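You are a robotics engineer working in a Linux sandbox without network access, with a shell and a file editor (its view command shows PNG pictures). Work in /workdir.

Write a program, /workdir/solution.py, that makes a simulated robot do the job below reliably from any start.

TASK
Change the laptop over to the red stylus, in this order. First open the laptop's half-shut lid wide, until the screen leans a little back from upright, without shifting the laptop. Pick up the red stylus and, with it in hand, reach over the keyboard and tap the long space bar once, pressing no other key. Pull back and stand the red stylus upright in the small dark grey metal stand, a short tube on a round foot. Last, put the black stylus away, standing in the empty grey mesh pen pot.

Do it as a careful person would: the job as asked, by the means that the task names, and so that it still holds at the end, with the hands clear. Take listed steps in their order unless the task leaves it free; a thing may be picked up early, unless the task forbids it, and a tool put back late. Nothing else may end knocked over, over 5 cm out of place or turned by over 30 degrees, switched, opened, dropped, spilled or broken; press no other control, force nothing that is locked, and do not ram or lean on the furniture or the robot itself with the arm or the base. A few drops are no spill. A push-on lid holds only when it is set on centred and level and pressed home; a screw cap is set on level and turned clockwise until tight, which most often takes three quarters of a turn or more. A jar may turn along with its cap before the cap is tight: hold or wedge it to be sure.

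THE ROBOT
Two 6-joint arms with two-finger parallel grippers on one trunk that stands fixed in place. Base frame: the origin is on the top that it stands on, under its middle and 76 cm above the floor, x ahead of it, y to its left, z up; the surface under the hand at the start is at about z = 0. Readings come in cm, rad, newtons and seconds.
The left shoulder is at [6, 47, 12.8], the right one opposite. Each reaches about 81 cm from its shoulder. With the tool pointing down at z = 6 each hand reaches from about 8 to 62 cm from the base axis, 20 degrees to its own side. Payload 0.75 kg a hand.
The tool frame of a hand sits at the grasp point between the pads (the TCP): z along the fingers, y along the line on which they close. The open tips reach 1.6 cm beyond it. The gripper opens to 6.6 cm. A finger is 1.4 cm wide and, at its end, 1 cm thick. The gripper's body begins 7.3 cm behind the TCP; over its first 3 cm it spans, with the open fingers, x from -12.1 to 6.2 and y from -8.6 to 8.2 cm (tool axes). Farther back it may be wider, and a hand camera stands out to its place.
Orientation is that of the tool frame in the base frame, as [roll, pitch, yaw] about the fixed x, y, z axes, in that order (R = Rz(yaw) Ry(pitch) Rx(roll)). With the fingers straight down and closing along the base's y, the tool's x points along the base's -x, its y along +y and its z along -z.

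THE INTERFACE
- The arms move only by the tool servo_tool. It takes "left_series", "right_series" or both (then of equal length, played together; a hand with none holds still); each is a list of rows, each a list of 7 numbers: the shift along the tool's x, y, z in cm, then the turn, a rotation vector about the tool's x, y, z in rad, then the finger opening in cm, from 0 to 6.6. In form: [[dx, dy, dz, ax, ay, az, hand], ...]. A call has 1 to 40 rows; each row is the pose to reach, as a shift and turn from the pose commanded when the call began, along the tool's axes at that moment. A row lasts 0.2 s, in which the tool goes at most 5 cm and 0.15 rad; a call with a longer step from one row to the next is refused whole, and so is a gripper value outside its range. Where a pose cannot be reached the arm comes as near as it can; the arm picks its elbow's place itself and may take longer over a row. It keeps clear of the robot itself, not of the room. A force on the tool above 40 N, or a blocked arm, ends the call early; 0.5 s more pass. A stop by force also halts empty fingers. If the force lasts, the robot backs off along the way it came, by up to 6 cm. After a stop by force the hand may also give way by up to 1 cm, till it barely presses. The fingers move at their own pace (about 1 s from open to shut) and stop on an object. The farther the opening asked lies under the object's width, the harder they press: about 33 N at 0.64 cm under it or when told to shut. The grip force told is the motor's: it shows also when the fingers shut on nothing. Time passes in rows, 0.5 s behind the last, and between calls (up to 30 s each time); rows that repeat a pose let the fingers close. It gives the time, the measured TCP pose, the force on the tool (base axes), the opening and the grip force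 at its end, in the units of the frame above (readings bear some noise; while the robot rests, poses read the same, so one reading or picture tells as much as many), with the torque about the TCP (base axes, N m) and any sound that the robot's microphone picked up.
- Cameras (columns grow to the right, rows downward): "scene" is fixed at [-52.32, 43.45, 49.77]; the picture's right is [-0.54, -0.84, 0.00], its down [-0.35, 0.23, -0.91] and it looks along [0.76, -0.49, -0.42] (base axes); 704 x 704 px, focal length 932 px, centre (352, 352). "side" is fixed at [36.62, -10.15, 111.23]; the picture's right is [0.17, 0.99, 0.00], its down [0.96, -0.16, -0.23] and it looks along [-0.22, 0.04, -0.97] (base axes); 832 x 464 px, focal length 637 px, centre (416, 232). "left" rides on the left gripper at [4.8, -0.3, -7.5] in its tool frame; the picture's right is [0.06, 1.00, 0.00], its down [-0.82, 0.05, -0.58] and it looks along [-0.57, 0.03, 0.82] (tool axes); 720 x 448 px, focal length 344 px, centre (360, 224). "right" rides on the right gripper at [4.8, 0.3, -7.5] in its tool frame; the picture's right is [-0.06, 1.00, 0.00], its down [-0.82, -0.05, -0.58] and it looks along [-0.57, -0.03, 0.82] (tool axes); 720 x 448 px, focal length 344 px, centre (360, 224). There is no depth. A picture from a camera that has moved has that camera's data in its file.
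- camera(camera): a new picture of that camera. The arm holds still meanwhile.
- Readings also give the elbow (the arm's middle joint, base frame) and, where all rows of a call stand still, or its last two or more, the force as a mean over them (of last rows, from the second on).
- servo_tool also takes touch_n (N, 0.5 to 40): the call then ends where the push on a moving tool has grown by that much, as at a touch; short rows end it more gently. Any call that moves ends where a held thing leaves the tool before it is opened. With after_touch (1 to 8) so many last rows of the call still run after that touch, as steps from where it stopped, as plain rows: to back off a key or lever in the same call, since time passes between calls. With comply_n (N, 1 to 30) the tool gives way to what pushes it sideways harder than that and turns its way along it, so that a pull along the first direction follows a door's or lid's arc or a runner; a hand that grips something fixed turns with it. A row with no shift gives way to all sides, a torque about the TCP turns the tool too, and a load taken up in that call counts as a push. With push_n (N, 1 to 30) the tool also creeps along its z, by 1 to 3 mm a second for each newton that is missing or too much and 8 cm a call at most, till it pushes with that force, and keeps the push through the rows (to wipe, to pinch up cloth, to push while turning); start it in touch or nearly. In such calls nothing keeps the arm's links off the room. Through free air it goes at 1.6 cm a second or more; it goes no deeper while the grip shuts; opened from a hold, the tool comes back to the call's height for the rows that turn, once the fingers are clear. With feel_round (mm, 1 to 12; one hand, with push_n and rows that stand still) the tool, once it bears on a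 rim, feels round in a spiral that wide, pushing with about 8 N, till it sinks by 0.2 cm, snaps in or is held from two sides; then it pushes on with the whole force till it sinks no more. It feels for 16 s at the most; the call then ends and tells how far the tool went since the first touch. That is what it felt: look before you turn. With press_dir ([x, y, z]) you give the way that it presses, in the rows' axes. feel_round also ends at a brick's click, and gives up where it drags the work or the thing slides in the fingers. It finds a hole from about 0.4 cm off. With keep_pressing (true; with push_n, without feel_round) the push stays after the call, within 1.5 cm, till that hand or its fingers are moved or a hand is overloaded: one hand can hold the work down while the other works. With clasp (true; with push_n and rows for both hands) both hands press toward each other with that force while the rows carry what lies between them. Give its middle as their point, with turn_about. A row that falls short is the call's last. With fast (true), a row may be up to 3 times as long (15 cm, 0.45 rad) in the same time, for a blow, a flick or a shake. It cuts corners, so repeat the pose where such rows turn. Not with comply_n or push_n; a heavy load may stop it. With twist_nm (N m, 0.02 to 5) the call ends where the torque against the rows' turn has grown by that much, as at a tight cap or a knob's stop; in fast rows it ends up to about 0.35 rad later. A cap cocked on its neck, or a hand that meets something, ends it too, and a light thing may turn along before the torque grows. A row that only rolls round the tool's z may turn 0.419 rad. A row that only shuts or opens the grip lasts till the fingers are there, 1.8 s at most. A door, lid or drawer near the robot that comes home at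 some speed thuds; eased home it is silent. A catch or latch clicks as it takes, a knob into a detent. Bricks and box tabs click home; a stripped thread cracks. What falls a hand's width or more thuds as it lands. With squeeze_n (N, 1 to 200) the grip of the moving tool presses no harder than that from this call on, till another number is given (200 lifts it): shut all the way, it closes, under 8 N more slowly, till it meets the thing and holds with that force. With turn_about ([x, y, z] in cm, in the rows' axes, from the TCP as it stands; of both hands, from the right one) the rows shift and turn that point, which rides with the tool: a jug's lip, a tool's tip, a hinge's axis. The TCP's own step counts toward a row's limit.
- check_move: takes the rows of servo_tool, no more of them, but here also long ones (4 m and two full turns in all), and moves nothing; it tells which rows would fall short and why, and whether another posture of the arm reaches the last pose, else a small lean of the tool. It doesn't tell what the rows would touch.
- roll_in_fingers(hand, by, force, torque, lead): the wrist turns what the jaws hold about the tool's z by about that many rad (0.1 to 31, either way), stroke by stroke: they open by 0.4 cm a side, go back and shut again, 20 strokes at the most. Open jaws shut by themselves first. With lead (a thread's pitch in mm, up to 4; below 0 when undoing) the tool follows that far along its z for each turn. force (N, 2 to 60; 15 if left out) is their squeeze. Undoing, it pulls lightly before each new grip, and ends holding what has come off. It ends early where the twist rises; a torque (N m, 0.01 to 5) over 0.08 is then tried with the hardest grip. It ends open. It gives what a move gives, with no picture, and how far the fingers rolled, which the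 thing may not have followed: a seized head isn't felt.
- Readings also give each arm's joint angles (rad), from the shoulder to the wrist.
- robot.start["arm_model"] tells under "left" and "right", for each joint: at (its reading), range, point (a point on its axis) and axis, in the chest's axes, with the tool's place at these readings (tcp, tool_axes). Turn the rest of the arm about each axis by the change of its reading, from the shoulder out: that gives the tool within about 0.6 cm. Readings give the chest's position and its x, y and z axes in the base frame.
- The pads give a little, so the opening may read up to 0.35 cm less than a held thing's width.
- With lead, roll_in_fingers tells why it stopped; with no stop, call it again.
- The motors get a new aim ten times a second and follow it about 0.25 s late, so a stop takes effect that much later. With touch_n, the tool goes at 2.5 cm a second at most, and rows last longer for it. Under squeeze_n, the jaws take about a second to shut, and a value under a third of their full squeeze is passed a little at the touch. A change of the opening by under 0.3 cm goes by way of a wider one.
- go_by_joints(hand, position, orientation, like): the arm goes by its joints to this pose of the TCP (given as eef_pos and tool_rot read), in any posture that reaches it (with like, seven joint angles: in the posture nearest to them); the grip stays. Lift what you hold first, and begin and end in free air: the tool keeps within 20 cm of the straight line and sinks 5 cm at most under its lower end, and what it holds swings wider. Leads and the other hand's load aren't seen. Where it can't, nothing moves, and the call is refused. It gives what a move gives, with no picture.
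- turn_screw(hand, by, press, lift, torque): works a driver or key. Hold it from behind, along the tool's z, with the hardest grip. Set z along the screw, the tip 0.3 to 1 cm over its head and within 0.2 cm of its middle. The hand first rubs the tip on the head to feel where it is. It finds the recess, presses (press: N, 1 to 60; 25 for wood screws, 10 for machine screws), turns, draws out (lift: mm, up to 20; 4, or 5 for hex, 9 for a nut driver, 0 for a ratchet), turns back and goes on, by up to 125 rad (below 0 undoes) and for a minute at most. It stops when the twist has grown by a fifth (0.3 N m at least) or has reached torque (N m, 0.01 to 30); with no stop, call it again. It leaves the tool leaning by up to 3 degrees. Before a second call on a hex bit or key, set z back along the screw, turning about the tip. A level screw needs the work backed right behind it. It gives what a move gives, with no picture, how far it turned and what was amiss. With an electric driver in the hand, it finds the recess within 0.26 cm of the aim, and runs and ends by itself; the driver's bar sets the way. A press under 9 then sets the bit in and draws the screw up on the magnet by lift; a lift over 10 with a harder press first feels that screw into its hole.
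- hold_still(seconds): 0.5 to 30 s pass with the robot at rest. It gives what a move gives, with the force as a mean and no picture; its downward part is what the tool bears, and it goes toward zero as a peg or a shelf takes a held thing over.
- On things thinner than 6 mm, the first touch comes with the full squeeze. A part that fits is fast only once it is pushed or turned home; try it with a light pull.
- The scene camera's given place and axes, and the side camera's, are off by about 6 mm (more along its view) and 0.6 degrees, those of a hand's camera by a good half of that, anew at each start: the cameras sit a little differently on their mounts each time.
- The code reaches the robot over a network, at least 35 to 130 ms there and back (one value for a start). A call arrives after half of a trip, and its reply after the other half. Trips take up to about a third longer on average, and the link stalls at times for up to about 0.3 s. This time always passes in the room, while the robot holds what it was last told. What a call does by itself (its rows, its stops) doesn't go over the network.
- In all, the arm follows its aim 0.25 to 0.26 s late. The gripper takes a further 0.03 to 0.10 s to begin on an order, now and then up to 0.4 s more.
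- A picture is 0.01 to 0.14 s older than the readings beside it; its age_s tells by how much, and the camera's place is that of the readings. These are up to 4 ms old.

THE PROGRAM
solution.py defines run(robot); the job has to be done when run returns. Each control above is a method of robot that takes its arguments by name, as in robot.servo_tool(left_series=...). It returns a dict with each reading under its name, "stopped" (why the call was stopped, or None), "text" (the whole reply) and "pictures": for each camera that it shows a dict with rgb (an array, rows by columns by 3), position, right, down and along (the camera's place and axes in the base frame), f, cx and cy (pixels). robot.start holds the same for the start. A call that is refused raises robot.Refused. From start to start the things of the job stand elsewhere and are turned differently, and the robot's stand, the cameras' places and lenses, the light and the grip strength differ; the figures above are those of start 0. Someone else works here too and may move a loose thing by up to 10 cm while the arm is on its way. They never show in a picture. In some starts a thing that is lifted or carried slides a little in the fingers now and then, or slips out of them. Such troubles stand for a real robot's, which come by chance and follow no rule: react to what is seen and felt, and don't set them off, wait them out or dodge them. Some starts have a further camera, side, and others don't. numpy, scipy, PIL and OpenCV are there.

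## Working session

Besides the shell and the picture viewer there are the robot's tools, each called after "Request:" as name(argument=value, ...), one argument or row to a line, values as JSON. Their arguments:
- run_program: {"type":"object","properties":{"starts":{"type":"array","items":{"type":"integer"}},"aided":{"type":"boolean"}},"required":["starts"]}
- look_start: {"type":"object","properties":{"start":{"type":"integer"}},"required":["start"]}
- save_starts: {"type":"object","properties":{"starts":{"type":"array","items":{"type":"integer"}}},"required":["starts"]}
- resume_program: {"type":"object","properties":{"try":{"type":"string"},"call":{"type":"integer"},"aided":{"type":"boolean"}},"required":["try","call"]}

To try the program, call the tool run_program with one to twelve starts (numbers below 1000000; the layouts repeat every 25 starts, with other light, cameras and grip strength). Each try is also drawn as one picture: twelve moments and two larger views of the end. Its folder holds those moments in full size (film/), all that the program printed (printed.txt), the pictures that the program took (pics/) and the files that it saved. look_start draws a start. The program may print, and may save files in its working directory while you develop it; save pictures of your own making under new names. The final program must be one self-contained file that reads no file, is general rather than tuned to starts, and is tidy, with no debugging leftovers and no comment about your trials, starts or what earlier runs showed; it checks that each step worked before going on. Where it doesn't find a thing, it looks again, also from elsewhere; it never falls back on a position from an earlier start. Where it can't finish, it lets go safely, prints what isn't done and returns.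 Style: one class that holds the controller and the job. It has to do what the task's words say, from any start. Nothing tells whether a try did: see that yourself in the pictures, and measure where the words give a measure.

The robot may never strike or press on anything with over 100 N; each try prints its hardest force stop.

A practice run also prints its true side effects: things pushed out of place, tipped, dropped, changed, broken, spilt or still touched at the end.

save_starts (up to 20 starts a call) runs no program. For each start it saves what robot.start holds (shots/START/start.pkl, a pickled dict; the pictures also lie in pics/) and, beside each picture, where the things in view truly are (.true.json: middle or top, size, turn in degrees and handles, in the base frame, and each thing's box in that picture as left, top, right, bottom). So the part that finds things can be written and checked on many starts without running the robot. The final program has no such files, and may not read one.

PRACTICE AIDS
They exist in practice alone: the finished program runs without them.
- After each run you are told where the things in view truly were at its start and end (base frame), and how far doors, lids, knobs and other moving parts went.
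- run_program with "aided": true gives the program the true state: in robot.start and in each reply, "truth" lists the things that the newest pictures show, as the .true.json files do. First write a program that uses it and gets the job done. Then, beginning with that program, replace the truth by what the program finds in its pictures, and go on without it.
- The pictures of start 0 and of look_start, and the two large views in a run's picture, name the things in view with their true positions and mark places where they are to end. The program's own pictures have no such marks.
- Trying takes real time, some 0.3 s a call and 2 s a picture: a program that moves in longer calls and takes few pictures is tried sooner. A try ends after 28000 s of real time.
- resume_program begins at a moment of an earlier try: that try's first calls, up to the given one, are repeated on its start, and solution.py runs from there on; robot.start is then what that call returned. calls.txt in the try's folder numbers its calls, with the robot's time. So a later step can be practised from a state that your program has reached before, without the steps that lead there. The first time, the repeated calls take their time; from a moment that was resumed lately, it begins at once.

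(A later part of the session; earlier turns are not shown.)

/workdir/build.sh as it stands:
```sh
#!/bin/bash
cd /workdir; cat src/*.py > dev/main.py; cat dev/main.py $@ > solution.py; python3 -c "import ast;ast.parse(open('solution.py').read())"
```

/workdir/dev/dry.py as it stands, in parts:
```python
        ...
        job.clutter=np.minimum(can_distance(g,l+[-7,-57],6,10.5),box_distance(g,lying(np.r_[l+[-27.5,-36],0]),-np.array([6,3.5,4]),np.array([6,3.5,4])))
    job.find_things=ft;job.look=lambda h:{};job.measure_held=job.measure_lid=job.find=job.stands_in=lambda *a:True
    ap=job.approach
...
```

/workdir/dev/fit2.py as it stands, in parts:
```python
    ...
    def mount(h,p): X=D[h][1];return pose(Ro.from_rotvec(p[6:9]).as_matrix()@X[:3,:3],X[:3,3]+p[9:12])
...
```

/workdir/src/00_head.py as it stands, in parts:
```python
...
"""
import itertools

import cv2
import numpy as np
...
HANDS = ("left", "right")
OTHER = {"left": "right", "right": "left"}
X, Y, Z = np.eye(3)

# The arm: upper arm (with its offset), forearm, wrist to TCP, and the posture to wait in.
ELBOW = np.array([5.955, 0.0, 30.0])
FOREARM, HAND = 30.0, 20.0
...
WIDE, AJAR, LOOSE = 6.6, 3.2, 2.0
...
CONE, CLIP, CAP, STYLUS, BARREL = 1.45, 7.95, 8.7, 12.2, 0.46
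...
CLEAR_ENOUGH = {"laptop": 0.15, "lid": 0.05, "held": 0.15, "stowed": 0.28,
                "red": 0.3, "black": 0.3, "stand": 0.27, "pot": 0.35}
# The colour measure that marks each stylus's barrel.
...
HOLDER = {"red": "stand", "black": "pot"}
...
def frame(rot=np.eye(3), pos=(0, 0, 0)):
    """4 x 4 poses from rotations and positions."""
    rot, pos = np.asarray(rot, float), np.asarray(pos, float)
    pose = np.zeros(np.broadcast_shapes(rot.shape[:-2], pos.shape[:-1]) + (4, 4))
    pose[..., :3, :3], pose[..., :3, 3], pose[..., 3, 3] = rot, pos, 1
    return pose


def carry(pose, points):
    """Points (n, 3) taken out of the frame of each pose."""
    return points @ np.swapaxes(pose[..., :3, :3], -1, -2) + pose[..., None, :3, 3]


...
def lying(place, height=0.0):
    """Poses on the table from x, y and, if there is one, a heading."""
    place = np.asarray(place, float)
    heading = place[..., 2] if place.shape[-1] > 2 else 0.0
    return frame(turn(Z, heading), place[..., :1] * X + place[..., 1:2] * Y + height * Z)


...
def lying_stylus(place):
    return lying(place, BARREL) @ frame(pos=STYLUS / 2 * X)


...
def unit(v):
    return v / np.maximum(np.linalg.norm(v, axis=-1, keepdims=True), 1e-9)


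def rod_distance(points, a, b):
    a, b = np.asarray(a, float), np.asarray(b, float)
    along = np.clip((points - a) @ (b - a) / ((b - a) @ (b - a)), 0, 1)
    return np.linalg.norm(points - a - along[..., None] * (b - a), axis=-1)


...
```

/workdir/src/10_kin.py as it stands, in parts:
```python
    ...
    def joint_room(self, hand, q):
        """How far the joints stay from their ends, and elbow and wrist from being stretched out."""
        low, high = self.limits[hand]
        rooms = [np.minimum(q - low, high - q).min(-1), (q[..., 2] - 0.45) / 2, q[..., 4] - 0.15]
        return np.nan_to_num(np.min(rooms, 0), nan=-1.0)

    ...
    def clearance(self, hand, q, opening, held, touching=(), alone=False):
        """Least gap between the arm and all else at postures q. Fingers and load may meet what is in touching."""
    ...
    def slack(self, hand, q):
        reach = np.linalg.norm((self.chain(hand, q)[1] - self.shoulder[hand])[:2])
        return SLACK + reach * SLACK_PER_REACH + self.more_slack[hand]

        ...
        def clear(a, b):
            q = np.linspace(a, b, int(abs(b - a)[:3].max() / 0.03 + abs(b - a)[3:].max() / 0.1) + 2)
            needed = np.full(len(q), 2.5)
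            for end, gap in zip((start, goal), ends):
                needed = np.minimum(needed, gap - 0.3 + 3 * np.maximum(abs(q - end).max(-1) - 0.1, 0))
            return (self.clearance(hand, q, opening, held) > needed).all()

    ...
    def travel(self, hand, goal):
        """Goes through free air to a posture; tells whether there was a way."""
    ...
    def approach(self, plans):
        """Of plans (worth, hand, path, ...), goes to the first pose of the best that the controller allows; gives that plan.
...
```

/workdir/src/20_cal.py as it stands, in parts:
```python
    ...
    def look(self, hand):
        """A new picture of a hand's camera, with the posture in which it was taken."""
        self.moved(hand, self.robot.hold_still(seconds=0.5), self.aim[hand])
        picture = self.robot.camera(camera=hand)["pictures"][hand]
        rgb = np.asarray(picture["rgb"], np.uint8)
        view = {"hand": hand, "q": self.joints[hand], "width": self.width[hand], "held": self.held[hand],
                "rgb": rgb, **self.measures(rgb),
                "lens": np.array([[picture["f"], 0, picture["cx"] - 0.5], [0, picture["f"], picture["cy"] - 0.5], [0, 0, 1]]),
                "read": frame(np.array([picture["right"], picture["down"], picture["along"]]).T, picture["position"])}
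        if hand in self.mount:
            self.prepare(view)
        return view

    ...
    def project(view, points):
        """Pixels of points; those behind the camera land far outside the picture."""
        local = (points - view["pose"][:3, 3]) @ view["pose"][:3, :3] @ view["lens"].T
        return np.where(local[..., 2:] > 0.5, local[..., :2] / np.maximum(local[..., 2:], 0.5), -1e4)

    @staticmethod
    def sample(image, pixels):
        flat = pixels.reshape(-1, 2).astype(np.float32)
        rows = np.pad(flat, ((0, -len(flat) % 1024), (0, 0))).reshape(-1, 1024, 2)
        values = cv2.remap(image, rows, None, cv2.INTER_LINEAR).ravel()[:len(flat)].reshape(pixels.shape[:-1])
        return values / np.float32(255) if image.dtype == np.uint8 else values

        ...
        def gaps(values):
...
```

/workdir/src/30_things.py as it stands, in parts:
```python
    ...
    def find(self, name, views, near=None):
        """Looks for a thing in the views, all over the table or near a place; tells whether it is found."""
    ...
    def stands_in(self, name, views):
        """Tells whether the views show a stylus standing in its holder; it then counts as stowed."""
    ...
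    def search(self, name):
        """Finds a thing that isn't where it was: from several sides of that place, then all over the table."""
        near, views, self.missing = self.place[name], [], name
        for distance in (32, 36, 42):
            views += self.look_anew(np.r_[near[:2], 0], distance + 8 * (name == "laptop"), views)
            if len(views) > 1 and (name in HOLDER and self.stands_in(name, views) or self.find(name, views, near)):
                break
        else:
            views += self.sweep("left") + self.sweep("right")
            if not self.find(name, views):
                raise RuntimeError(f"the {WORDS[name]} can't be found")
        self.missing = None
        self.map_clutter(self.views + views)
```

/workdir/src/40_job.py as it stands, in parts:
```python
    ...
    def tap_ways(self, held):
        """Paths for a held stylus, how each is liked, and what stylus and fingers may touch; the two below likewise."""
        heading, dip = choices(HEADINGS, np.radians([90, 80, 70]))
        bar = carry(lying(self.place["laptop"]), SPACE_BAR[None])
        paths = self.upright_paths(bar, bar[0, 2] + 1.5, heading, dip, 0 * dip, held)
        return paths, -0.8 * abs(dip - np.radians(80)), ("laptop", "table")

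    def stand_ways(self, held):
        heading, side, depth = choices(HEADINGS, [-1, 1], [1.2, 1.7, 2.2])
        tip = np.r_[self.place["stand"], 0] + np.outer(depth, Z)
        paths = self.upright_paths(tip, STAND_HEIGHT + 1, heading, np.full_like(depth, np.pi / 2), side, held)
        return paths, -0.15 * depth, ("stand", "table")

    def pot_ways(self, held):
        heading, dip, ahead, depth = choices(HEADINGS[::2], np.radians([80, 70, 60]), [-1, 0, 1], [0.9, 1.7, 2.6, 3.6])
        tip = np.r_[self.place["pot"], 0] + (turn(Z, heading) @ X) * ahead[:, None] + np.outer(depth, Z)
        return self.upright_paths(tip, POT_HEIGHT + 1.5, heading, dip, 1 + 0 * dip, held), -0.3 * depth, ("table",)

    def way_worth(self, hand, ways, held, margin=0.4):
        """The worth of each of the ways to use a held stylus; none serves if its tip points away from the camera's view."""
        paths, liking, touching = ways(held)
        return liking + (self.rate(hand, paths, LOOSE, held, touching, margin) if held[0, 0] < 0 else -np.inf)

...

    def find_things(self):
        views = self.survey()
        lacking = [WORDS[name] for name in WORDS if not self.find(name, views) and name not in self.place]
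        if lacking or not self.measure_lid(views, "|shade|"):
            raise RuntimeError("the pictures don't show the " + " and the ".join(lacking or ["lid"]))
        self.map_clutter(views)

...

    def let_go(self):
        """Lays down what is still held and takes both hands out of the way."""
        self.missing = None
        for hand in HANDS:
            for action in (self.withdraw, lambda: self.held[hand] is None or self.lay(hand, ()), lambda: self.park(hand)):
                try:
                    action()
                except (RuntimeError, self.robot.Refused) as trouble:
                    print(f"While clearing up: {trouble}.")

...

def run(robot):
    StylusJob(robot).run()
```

```bash
cd /workdir/dev; cat > margins.py <<'E'
import glob,re,numpy as np,sys,collections
S=collections.defaultdict(list)
for f in sorted(sum([glob.glob('/workdir/runs/%s*/log.txt'%p) for p in sys.argv[1:]],[])):
    t=open(f).read();r=f[14:27]
    for n,q in re.findall(r'find (\w+) v0\S* -> \w+ .*\[([^\[]*)\]\n',t):
        q=[float(x) for x in q.split(',') if x];S['survey '+n].append((q[0],r))
        if len(q)>1 and q[1]<q[0]-.05: S['-second '+n].append((-q[1],r))
    for q in re.findall(r'measure_lid v0.* \[(.*)\]',t): S['lid0'].append((float(q),r))
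    for q in re.findall(r'measure_lid v\d+,\d+ shade.* \[(.*)\]',t): S['lid1'].append((float(q),r))
    for q in re.findall(r'measure_lid v0.*-> True (\S+)',t): S['-|lid0-35|'].append((-round(abs(float(q)-35),1),r))
    for q in re.findall(r'measure_held .* q(\S+)',t): S['held'].append((float(q),r))
    for q in re.findall(r'calibrate -> (\S+)',t): S['-cal'].append((-float(q),r))
    for n,q in re.findall(r'stands_in (\w+) .*-> True (\d\.\d\d)',t): S['in '+n].append((float(q),r))
    if 'FAULT' not in t:
      for n,q in re.findall(r'find (\w+) v\d+ \[.*-> \w+ .*\[([\d.]+)[^\[]*\]\n',t): S['near '+n].append((float(q),r))
for k in sorted(S): v=sorted(S[k]);print(k,len(v),'med',v[len(v)//2][0],'low',*['%s(%s)'%(a,b.replace('_start',':').split('/')[0]) for a,b in v[:4]])
E
python3 margins.py 015 016 022 025 026
```

```text
-cal 31 med -0.0008 low -0.0009(015:49) -0.0009(015:51) -0.0009(016:37) -0.0009(026:161)
-second black 1 med -0.26 low -0.26(025:116)
-second pot 31 med -0.14 low -0.22(025:123) -0.21(022:104) -0.21(025:116) -0.21(026:148)
-second stand 31 med -0.13 low -0.17(022:110) -0.16(022:106) -0.15(015:33) -0.15(022:107)
-|lid0-35| 31 med -0.2 low -0.5(015:37) -0.4(016:37) -0.3(015:45) -0.3(015:49)
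held 288 med 0.49 low 0.21(016:47) 0.25(025:121) 0.27(026:163) 0.28(015:45)
in black 28 med 0.51 low 0.4(015:47) 0.4(016:38) 0.43(015:37) 0.44(016:47)
in red 29 med 0.61 low 0.51(026:148) 0.55(015:36) 0.56(026:163) 0.57(022:103)
lid0 31 med 0.15 low 0.11(015:37) 0.11(016:37) 0.12(015:45) 0.12(025:116)
lid1 31 med 0.3 low 0.24(026:163) 0.26(016:38) 0.26(022:115) 0.26(026:148)
near black 74 med 0.74 low 0.48(022:115) 0.55(022:106) 0.56(016:47) 0.62(022:115)
near laptop 49 med 0.7 low 0.38(022:107) 0.41(015:45) 0.41(022:105) 0.41(022:107)
near pot 49 med 0.75 low 0.58(016:47) 0.58(022:114) 0.58(022:115) 0.59(015:51)
near red 148 med 0.4 low 0.25(015:45) 0.25(015:45) 0.26(015:45) 0.26(015:45)
near stand 65 med 0.63 low 0.37(022:105) 0.38(015:51) 0.44(022:106) 0.44(022:106)
survey black 31 med 0.55 low 0.44(015:49) 0.46(026:148) 0.47(025:123) 0.48(022:105)
survey laptop 31 med 0.28 low 0.21(015:37) 0.22(016:37) 0.22(022:105) 0.24(025:116)
survey pot 31 med 0.65 low 0.44(015:33) 0.46(026:158) 0.53(015:51) 0.53(022:107)
survey red 31 med 0.65 low 0.52(022:114) 0.54(025:119) 0.57(022:103) 0.59(022:107)
survey stand 31 med 0.48 low 0.42(015:51) 0.43(022:110) 0.43(026:150) 0.44(022:107)
```

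```bash
cd /workdir; sed -i 's/"stand": 0.27/"stand": 0.25/' src/00_head.py; ./build.sh; python3 - <<'E'
import ast,re,collections
s=open('solution.py').read();t=ast.parse(s)
names=collections.Counter(n.id for n in ast.walk(t) if isinstance(n,ast.Name) and isinstance(n.ctx,ast.Load))
attrs=collections.Counter(n.attr for n in ast.walk(t) if isinstance(n,ast.Attribute) and isinstance(n.ctx,ast.Load))
for n in ast.walk(t):
    if isinstance(n,ast.FunctionDef):
        if not names[n.name] and not attrs[n.name]: print('unused def',n.name)
        loads={m.id for m in ast.walk(n) if isinstance(m,ast.Name) and isinstance(m.ctx,ast.Load)}
        for m in ast.walk(n):
            if isinstance(m,ast.Name) and isinstance(m.ctx,ast.Store) and m.id not in loads and m.id!='_': print('unused local',n.name,m.id)
        for a in n.args.args:
            if a.arg not in loads and a.arg!='_': print('unused arg',n.name,a.arg)
        if not ast.get_docstring(n) and n.end_lineno-n.lineno>3: print('no doc',n.name)
for n in t.body:
    if isinstance(n,ast.Assign):
        for m in ast.walk(n):
            if isinstance(m,ast.Name) and isinstance(m.ctx,ast.Store) and not names[m.id]: print('unused const',m.id)
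for i,l in enumerate(s.split('\n')):
    if len(l)>120: print(i+1,len(l),l.strip())
print(len(s.split('\n')))
E
```

```text
unused def __init__
no doc __init__
no doc sample
no doc stand_ways
no doc find_things
no doc run
no doc clear
no doc gaps
no doc outline
no doc outline
320 125 self.more_slack[hand] += 0.25 * np.clip(q - self.aim[hand] - self.slack(hand, q), -0.008, 0.008) * [way > 0, way < 0]
342 123 via = a + self.random.uniform(0.2, 0.8) * (b - a) + self.random.normal(0, spread, 6) * [0.7, 0.7, 0.7, 1, 1, 1]
388 125 """Of plans (worth, hand, path, ...), goes to the first pose of the best that the controller allows; gives that plan.
408 130 sizes = np.maximum(np.linalg.norm(steps[:, :3, 3], axis=1) / 4, Rotation.from_matrix(steps[:, :3, :3]).magnitude() / 0.12)
424 128 between.extend(frame(Rotation.from_rotvec(shares * swing).as_matrix() @ last[:3, :3], last[:3, 3] + shares * shift))
472 126 "lens": np.array([[picture["f"], 0, picture["cx"] - 0.5], [0, picture["f"], picture["cy"] - 0.5], [0, 0, 1]]),
495 127 cv2.fillConvexPoly(free, cv2.convexHull(self.project(view, carry(view["tool"], hull)).round().astype(np.int32)), 0)
530 124 usable = self.sample(cv2.morphologyEx(view["wood"] & view["free"], cv2.MORPH_CLOSE, np.ones((3, 3))), pixels) > 0.99
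607 127 if self.joint_room(hand, q) > 0.02 and self.clearance(hand, q, WIDE, self.held[hand]) > 2 and self.travel(hand, q):
620 126 self.mount[hand] = frame(Rotation.from_matrix(mounts[:, :3, :3]).mean().as_matrix(), mounts[:, :3, 3].mean(0))
692 124 """For each place, the steps of the colour measures across the outlines and the share in view, summed over views."""
756 125 scores.append(cv2.filter2D(image, -1, inner / inner.sum() - outer / outer.sum(), borderType=cv2.BORDER_CONSTANT))
771 121 """Places of thin, long things with a dark barrel of the right colour, turned so that the light cap is behind."""
821 122 """Takes how the stylus lies between the fingers from the ends and width of its barrel; tells if that is clear."""
829 124 return view["held"] @ frame(rot, pivot + changes[:, :3] * [0, 1, 1] + (along - pivot[0])[:, None] * rot[..., 0])
916 123 gaps[name] = rod_distance(points, *carry(lying(place, BARREL), np.outer([-0.5, 0.5], STYLUS * X))) - BARREL
948 124 return -2 * sights[:, 2] - 3 * np.max([sights @ unit(target - view["pose"][:3, 3]) for view in views] or [0], 0)
1017 124 """The worth of each of the ways to use a held stylus; none serves if its tip points away from the camera's view."""
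1043 123 """Finds a thing anew in fresh views; if it has left its place, draws back, finds it wherever it is and says no."""
1125 131 plan = self.approach(list(zip(self.way_worth(hand, ways, held), itertools.repeat(hand), ways(held)[0], itertools.count())))
1246 122 for action in (self.withdraw, lambda: self.held[hand] is None or self.lay(hand, ()), lambda: self.park(hand)):
1274
```

```bash
cd /workdir; python3 - <<'E'
def sub(f,a,b):
    s=open(f).read();assert s.count(a)==1,(f,a,s.count(a));open(f,'w').write(s.replace(a,b))
H,K,C,T,J=['src/'+n for n in('00_head.py','10_kin.py','20_cal.py','30_things.py','40_job.py')]
sub(K,'''        self.more_slack[hand] += 0.25 * np.clip(q - self.aim[hand] - self.slack(hand, q), -0.008, 0.008) * [way > 0, way < 0]
''','''        surprise = np.clip(q - self.aim[hand] - self.slack(hand, q), -0.008, 0.008)
        self.more_slack[hand] += 0.25 * surprise * [way > 0, way < 0]
''')
sub(K,'''            via = a + self.random.uniform(0.2, 0.8) * (b - a) + self.random.normal(0, spread, 6) * [0.7, 0.7, 0.7, 1, 1, 1]
''','''            via = a + self.random.uniform(0.2, 0.8) * (b - a) + self.random.normal(0, spread * np.repeat([0.7, 1], 3))
''')
sub(K,'''        """Of plans (worth, hand, path, ...), goes to the first pose of the best that the controller allows; gives that plan.

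        After mishaps chance has a say, so that the next try differs.
''','''        """Of plans (worth, hand, path, ...), goes to the start of the best that the controller allows and gives it.

        After mishaps chance has a say, so that the next attempt differs.
''')
sub(K,'''        sizes = np.maximum(np.linalg.norm(steps[:, :3, 3], axis=1) / 4, Rotation.from_matrix(steps[:, :3, :3]).magnitude() / 0.12)
''','''        turns = Rotation.from_matrix(steps[:, :3, :3]).magnitude()
        sizes = np.maximum(np.linalg.norm(steps[:, :3, 3], axis=1) / 4, turns / 0.12)
''')
sub(K,'''            between.extend(frame(Rotation.from_rotvec(shares * swing).as_matrix() @ last[:3, :3], last[:3, 3] + shares * shift))
''','''            rots = Rotation.from_rotvec(shares * swing).as_matrix() @ last[:3, :3]
            between.extend(frame(rots, last[:3, 3] + shares * shift))
''')
sub(C,'''        rgb = np.asarray(picture["rgb"], np.uint8)
''','''        rgb, focal = np.asarray(picture["rgb"], np.uint8), picture["f"]
''')
sub(C,'''np.array([[picture["f"], 0, picture["cx"] - 0.5], [0, picture["f"], picture["cy"] - 0.5], [0, 0, 1]]),''','''np.array([[focal, 0, picture["cx"] - 0.5], [0, focal, picture["cy"] - 0.5], [0, 0, 1]]),''')
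sub(C,'''            cv2.fillConvexPoly(free, cv2.convexHull(self.project(view, carry(view["tool"], hull)).round().astype(np.int32)), 0)
''','''            corners = self.project(view, carry(view["tool"], hull)).round().astype(np.int32)
            cv2.fillConvexPoly(free, cv2.convexHull(corners), 0)
''')
sub(C,'''    def sample(image, pixels):
''','''    def sample(image, pixels):
        """An image's values at pixels, from 0 to 1 if it is made of bytes; 0 outside it."""
''')
sub(C,'''        usable = self.sample(cv2.morphologyEx(view["wood"] & view["free"], cv2.MORPH_CLOSE, np.ones((3, 3))), pixels) > 0.99
        usable &= np.linalg.norm(grid - camera, axis=-1) < 2.1 * camera[2]
''','''        wood = cv2.morphologyEx(view["wood"] & view["free"], cv2.MORPH_CLOSE, np.ones((3, 3)))
        usable = (self.sample(wood, pixels) > 0.99) & (np.linalg.norm(grid - camera, axis=-1) < 2.1 * camera[2])
''')
sub(C,'''            if self.joint_room(hand, q) > 0.02 and self.clearance(hand, q, WIDE, self.held[hand]) > 2 and self.travel(hand, q):
''','''            able = self.joint_room(hand, q) > 0.02 and self.clearance(hand, q, WIDE, self.held[hand]) > 2
            if able and self.travel(hand, q):
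''')
sub(C,'''                self.mount[hand] = frame(Rotation.from_matrix(mounts[:, :3, :3]).mean().as_matrix(), mounts[:, :3, 3].mean(0))
''','''                rot = Rotation.from_matrix(mounts[:, :3, :3]).mean().as_matrix()
                self.mount[hand] = frame(rot, mounts[:, :3, 3].mean(0))
''')
sub(T,'"""For each place, the steps of the colour measures across the outlines and the share in view, summed over views."""',
'''"""For each place, the steps of the colour measures across the outlines and the share in view, over all views.

        A measure between bars counts whichever way it steps.
        """''')
sub(T,'''            scores.append(cv2.filter2D(image, -1, inner / inner.sum() - outer / outer.sum(), borderType=cv2.BORDER_CONSTANT))
''','''            pattern = inner / inner.sum() - outer / outer.sum()
            scores.append(cv2.filter2D(image, -1, pattern, borderType=cv2.BORDER_CONSTANT))
''')
sub(T,'"""Places of thin, long things with a dark barrel of the right colour, turned so that the light cap is behind."""','"""Places of thin, long things with a dark barrel of the right colour, with the lighter end behind."""')
sub(T,'"""Takes how the stylus lies between the fingers from the ends and width of its barrel; tells if that is clear."""','"""Takes how the stylus lies between the fingers from its barrel\'s ends and width; tells if that is clear."""')
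sub(T,'''            return view["held"] @ frame(rot, pivot + changes[:, :3] * [0, 1, 1] + (along - pivot[0])[:, None] * rot[..., 0])
''','''            tip = pivot + changes[:, :3] * [0, 1, 1] + (along - pivot[0])[:, None] * rot[..., 0]
            return view["held"] @ frame(rot, tip)
''')
sub(T,'''                gaps[name] = rod_distance(points, *carry(lying(place, BARREL), np.outer([-0.5, 0.5], STYLUS * X))) - BARREL
''','''                gaps[name] = rod_distance(points, *carry(lying_stylus(place), np.outer([0, -STYLUS], X))) - BARREL
''')
sub(T,'''            return -2 * sights[:, 2] - 3 * np.max([sights @ unit(target - view["pose"][:3, 3]) for view in views] or [0], 0)
''','''            alike = [sights @ unit(target - view["pose"][:3, 3]) for view in views]
            return -2 * sights[:, 2] - 3 * np.max(alike or [0], 0)
''')
sub(T,'''        """Finds a thing that isn't where it was: from several sides of that place, then all over the table."""''',
'''        """Finds a thing that isn't where it was: from several sides of that place, then all over the table.

        A stylus may also turn up in its holder.
        """''')
sub(T,'''            if len(views) > 1 and (name in HOLDER and self.stands_in(name, views) or self.find(name, views, near)):''',
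'''            if len(views) > 1 and ((name in HOLDER and self.stands_in(name, views)) or self.find(name, views, near)):''')
sub(J,'''        """Paths for a held stylus, how each is liked, and what stylus and fingers may touch; the two below likewise."""''',
'''        """Paths to the space bar for a held stylus, how each is liked, and what stylus and fingers may touch."""''')
sub(J,'''    def stand_ways(self, held):
''','''    def stand_ways(self, held):
        """The same for going into the stand."""
''')
sub(J,'''    def pot_ways(self, held):
''','''    def pot_ways(self, held):
        """The same for going into the pen pot."""
''')
sub(J,'''"""The worth of each of the ways to use a held stylus; none serves if its tip points away from the camera's view."""''','''"""The worth of each of the ways to use a held stylus; none serves if it was taken backward."""''')
sub(J,'''"""Finds a thing anew in fresh views; if it has left its place, draws back, finds it wherever it is and says no."""''','''"""Finds a thing anew in fresh views and tells whether it is in its place; if not, draws back and searches."""''')
sub(J,'''        plan = self.approach(list(zip(self.way_worth(hand, ways, held), itertools.repeat(hand), ways(held)[0], itertools.count())))
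''','''        worth = self.way_worth(hand, ways, held)
        plan = self.approach([(worth[index], hand, path, index) for index, path in enumerate(ways(held)[0])])
''')
sub(J,'''    def find_things(self):
''','''    def find_things(self):
        """Calibrates the arms and finds the things of the job, the lid's angle and what else is in the way."""
''')
a=open(J).read();i=a.index('    def let_go');j=a.index('def run(robot)')
a=a[:i]+'''    def attempt(self, words, *actions):
        """Does actions in turn and tells whether they worked; if not, prints why."""
        try:
            for action in actions:
                action()
        except (RuntimeError, ValueError, self.robot.Refused) as trouble:
            print(f"Trying to {words}: {trouble}.")
            return False
        return True

    def let_go(self):
        """Lays down what is still held and takes both hands out of the way."""
        self.missing = None
        self.attempt("draw back", self.withdraw)
        for hand in HANDS:
            if self.held[hand] is not None:
                self.attempt("lay the stylus down", partial(self.lay, hand, ()))
        for hand in HANDS:
            self.attempt(f"park the {hand} arm", self.withdraw, partial(self.park, hand))

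    def run(self):
        """Does the steps in their order, each as often as it takes, and prints what is left undone."""
        steps = {"find the things": self.find_things,
                 "open the lid": self.open_lid,
                 "tap the space bar": self.tap_space_bar,
                 "stand the red stylus in the stand": partial(self.stow, "red", self.stand_ways),
                 "put the black stylus in the pen pot": partial(self.stow, "black", self.pot_ways)}
        while steps and self.mishaps < MOST_MISHAPS:
            words, step = next(iter(steps.items()))
            if self.attempt(words, self.recover, step):
                del steps[words]
                self.mishaps = 0
            else:
                self.mishaps += 1
        self.let_go()
        print("Not done: " + "; ".join(steps) + "." if steps else "All steps are done.")


'''+a[j:]
open(J,'w').write(a)
sub(H,'import itertools\n','import itertools\nfrom functools import partial\n')
sub(H,'''X, Y, Z = np.eye(3)
''','''X, Y, Z = np.eye(3)
# How often in a row a step may fail before the job is given up.
MOST_MISHAPS = 7
''')
E
./build.sh; awk 'length>120' solution.py; cd dev; sed -i 's/job.look=lambda h:{};job.measure_held=job.measure_lid=job.find=job.stands_in=lambda \*a:True/job.look=lambda h:{};job.measure_held=job.measure_lid=job.find=lambda *a:True;job.stands_in=lambda n,v:job.stowed.add(n) or True/' dry.py; python3 dry.py 0 9 13; cd ..; ./build.sh dev/common.py dev/t_log.py
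```

```text
0 lid l1.0 pick r25 1.0z1.1 0.7z2.2 pick l30 lay[14 20] pick r40 -0.1z2.6 |  9s
9 lid l1.0 pick l30 1.0z1.2 0.8z1.2 pick l35 -0.3z2.6 |  3s
13 lid l1.0 pick l25 1.0z1.1 0.7z2.2 pick l35 -0.6z3.6 |  3s
```

```bash
cd /workdir; ls; cat build.sh; wc -l src/*.py; ls runs | tail -20; cat dev/scan.py; cat dev/mode.py
```

```text
build.sh
dev
pics
runs
shots
solution.py
src
start0
#!/bin/bash
cd /workdir; cat src/*.py > dev/main.py; cat dev/main.py $@ > solution.py; python3 -c "import ast;ast.parse(open('solution.py').read())"
  185 src/00_head.py
  282 src/10_kin.py
  172 src/20_cal.py
  343 src/30_things.py
  322 src/40_job.py
 1304 total
022_start105
022_start106
022_start107
022_start110
022_start114
022_start115
023_start115
024_start115
025_start116
025_start118
025_start119
025_start121
025_start123
025_start140
026_start148
026_start150
026_start152
026_start158
026_start161
026_start163
# unusual events in logs: python3 dev/scan.py 015 016
import sys,glob,re,numpy as np
for pre in sys.argv[1:]:
  for f in sorted(glob.glob('/workdir/runs/%s*/log.txt'%pre)):
    out=[];L=open(f).read().split('\n');n=0
    for i,l in enumerate(L):
        l=re.sub(r' +',' ',l).replace('[ ','[').strip()
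        m=re.search(r'measure_held v(\d+) -> (\w+) \[(.*?)\] q(\S+)',l)
        if m:
            c=np.array(m.group(3).split(),float)
            if abs(c[0])>.35 or abs(c[3])>2.5 or m.group(2)=='False' or float(m.group(4))<.3: out.append(l)
        m=re.search(r'find (\w+) v(\S+) \[(.*?)\] -> (\w+) \[(.*?)\] \[(.*?)[,\]]',l)
        if m:
            a,b=(np.array(m.group(k).split(),float) for k in(3,5))
            if m.group(4)=='False' or np.linalg.norm((a-b)[:2])>.8 or float(m.group(6))<.36: out.append(l)
        if re.search(r'!!|search|SHORT|FAULT|REFUSED|NO WAY|FAILED|NONE|Traceback|stopped stopped|stands_in.*False',l) or ('heard' in l and 'click' not in l): out.append(l[:170])
        if 'heard' in l and 'click' in l: n+=1
    st=re.findall(r'stands_in .*-> True (\d\.\d\d)','\n'.join(L))
    print('==',f.split('/')[-2],'clicks',n,'stow',*st,'lid',*re.findall(r'shade -> \w+ (\S+)','\n'.join(L)),'picks',sum(bool(re.search(r'^ *\d+ +pick ',l)) for l in L),L[-2].strip())
    for l in out[:14]: print('   ',l)
    if len(out)>14: print('    ...',len(out))
MODE,SEED,DROPMAX=('drop',),0,8
```

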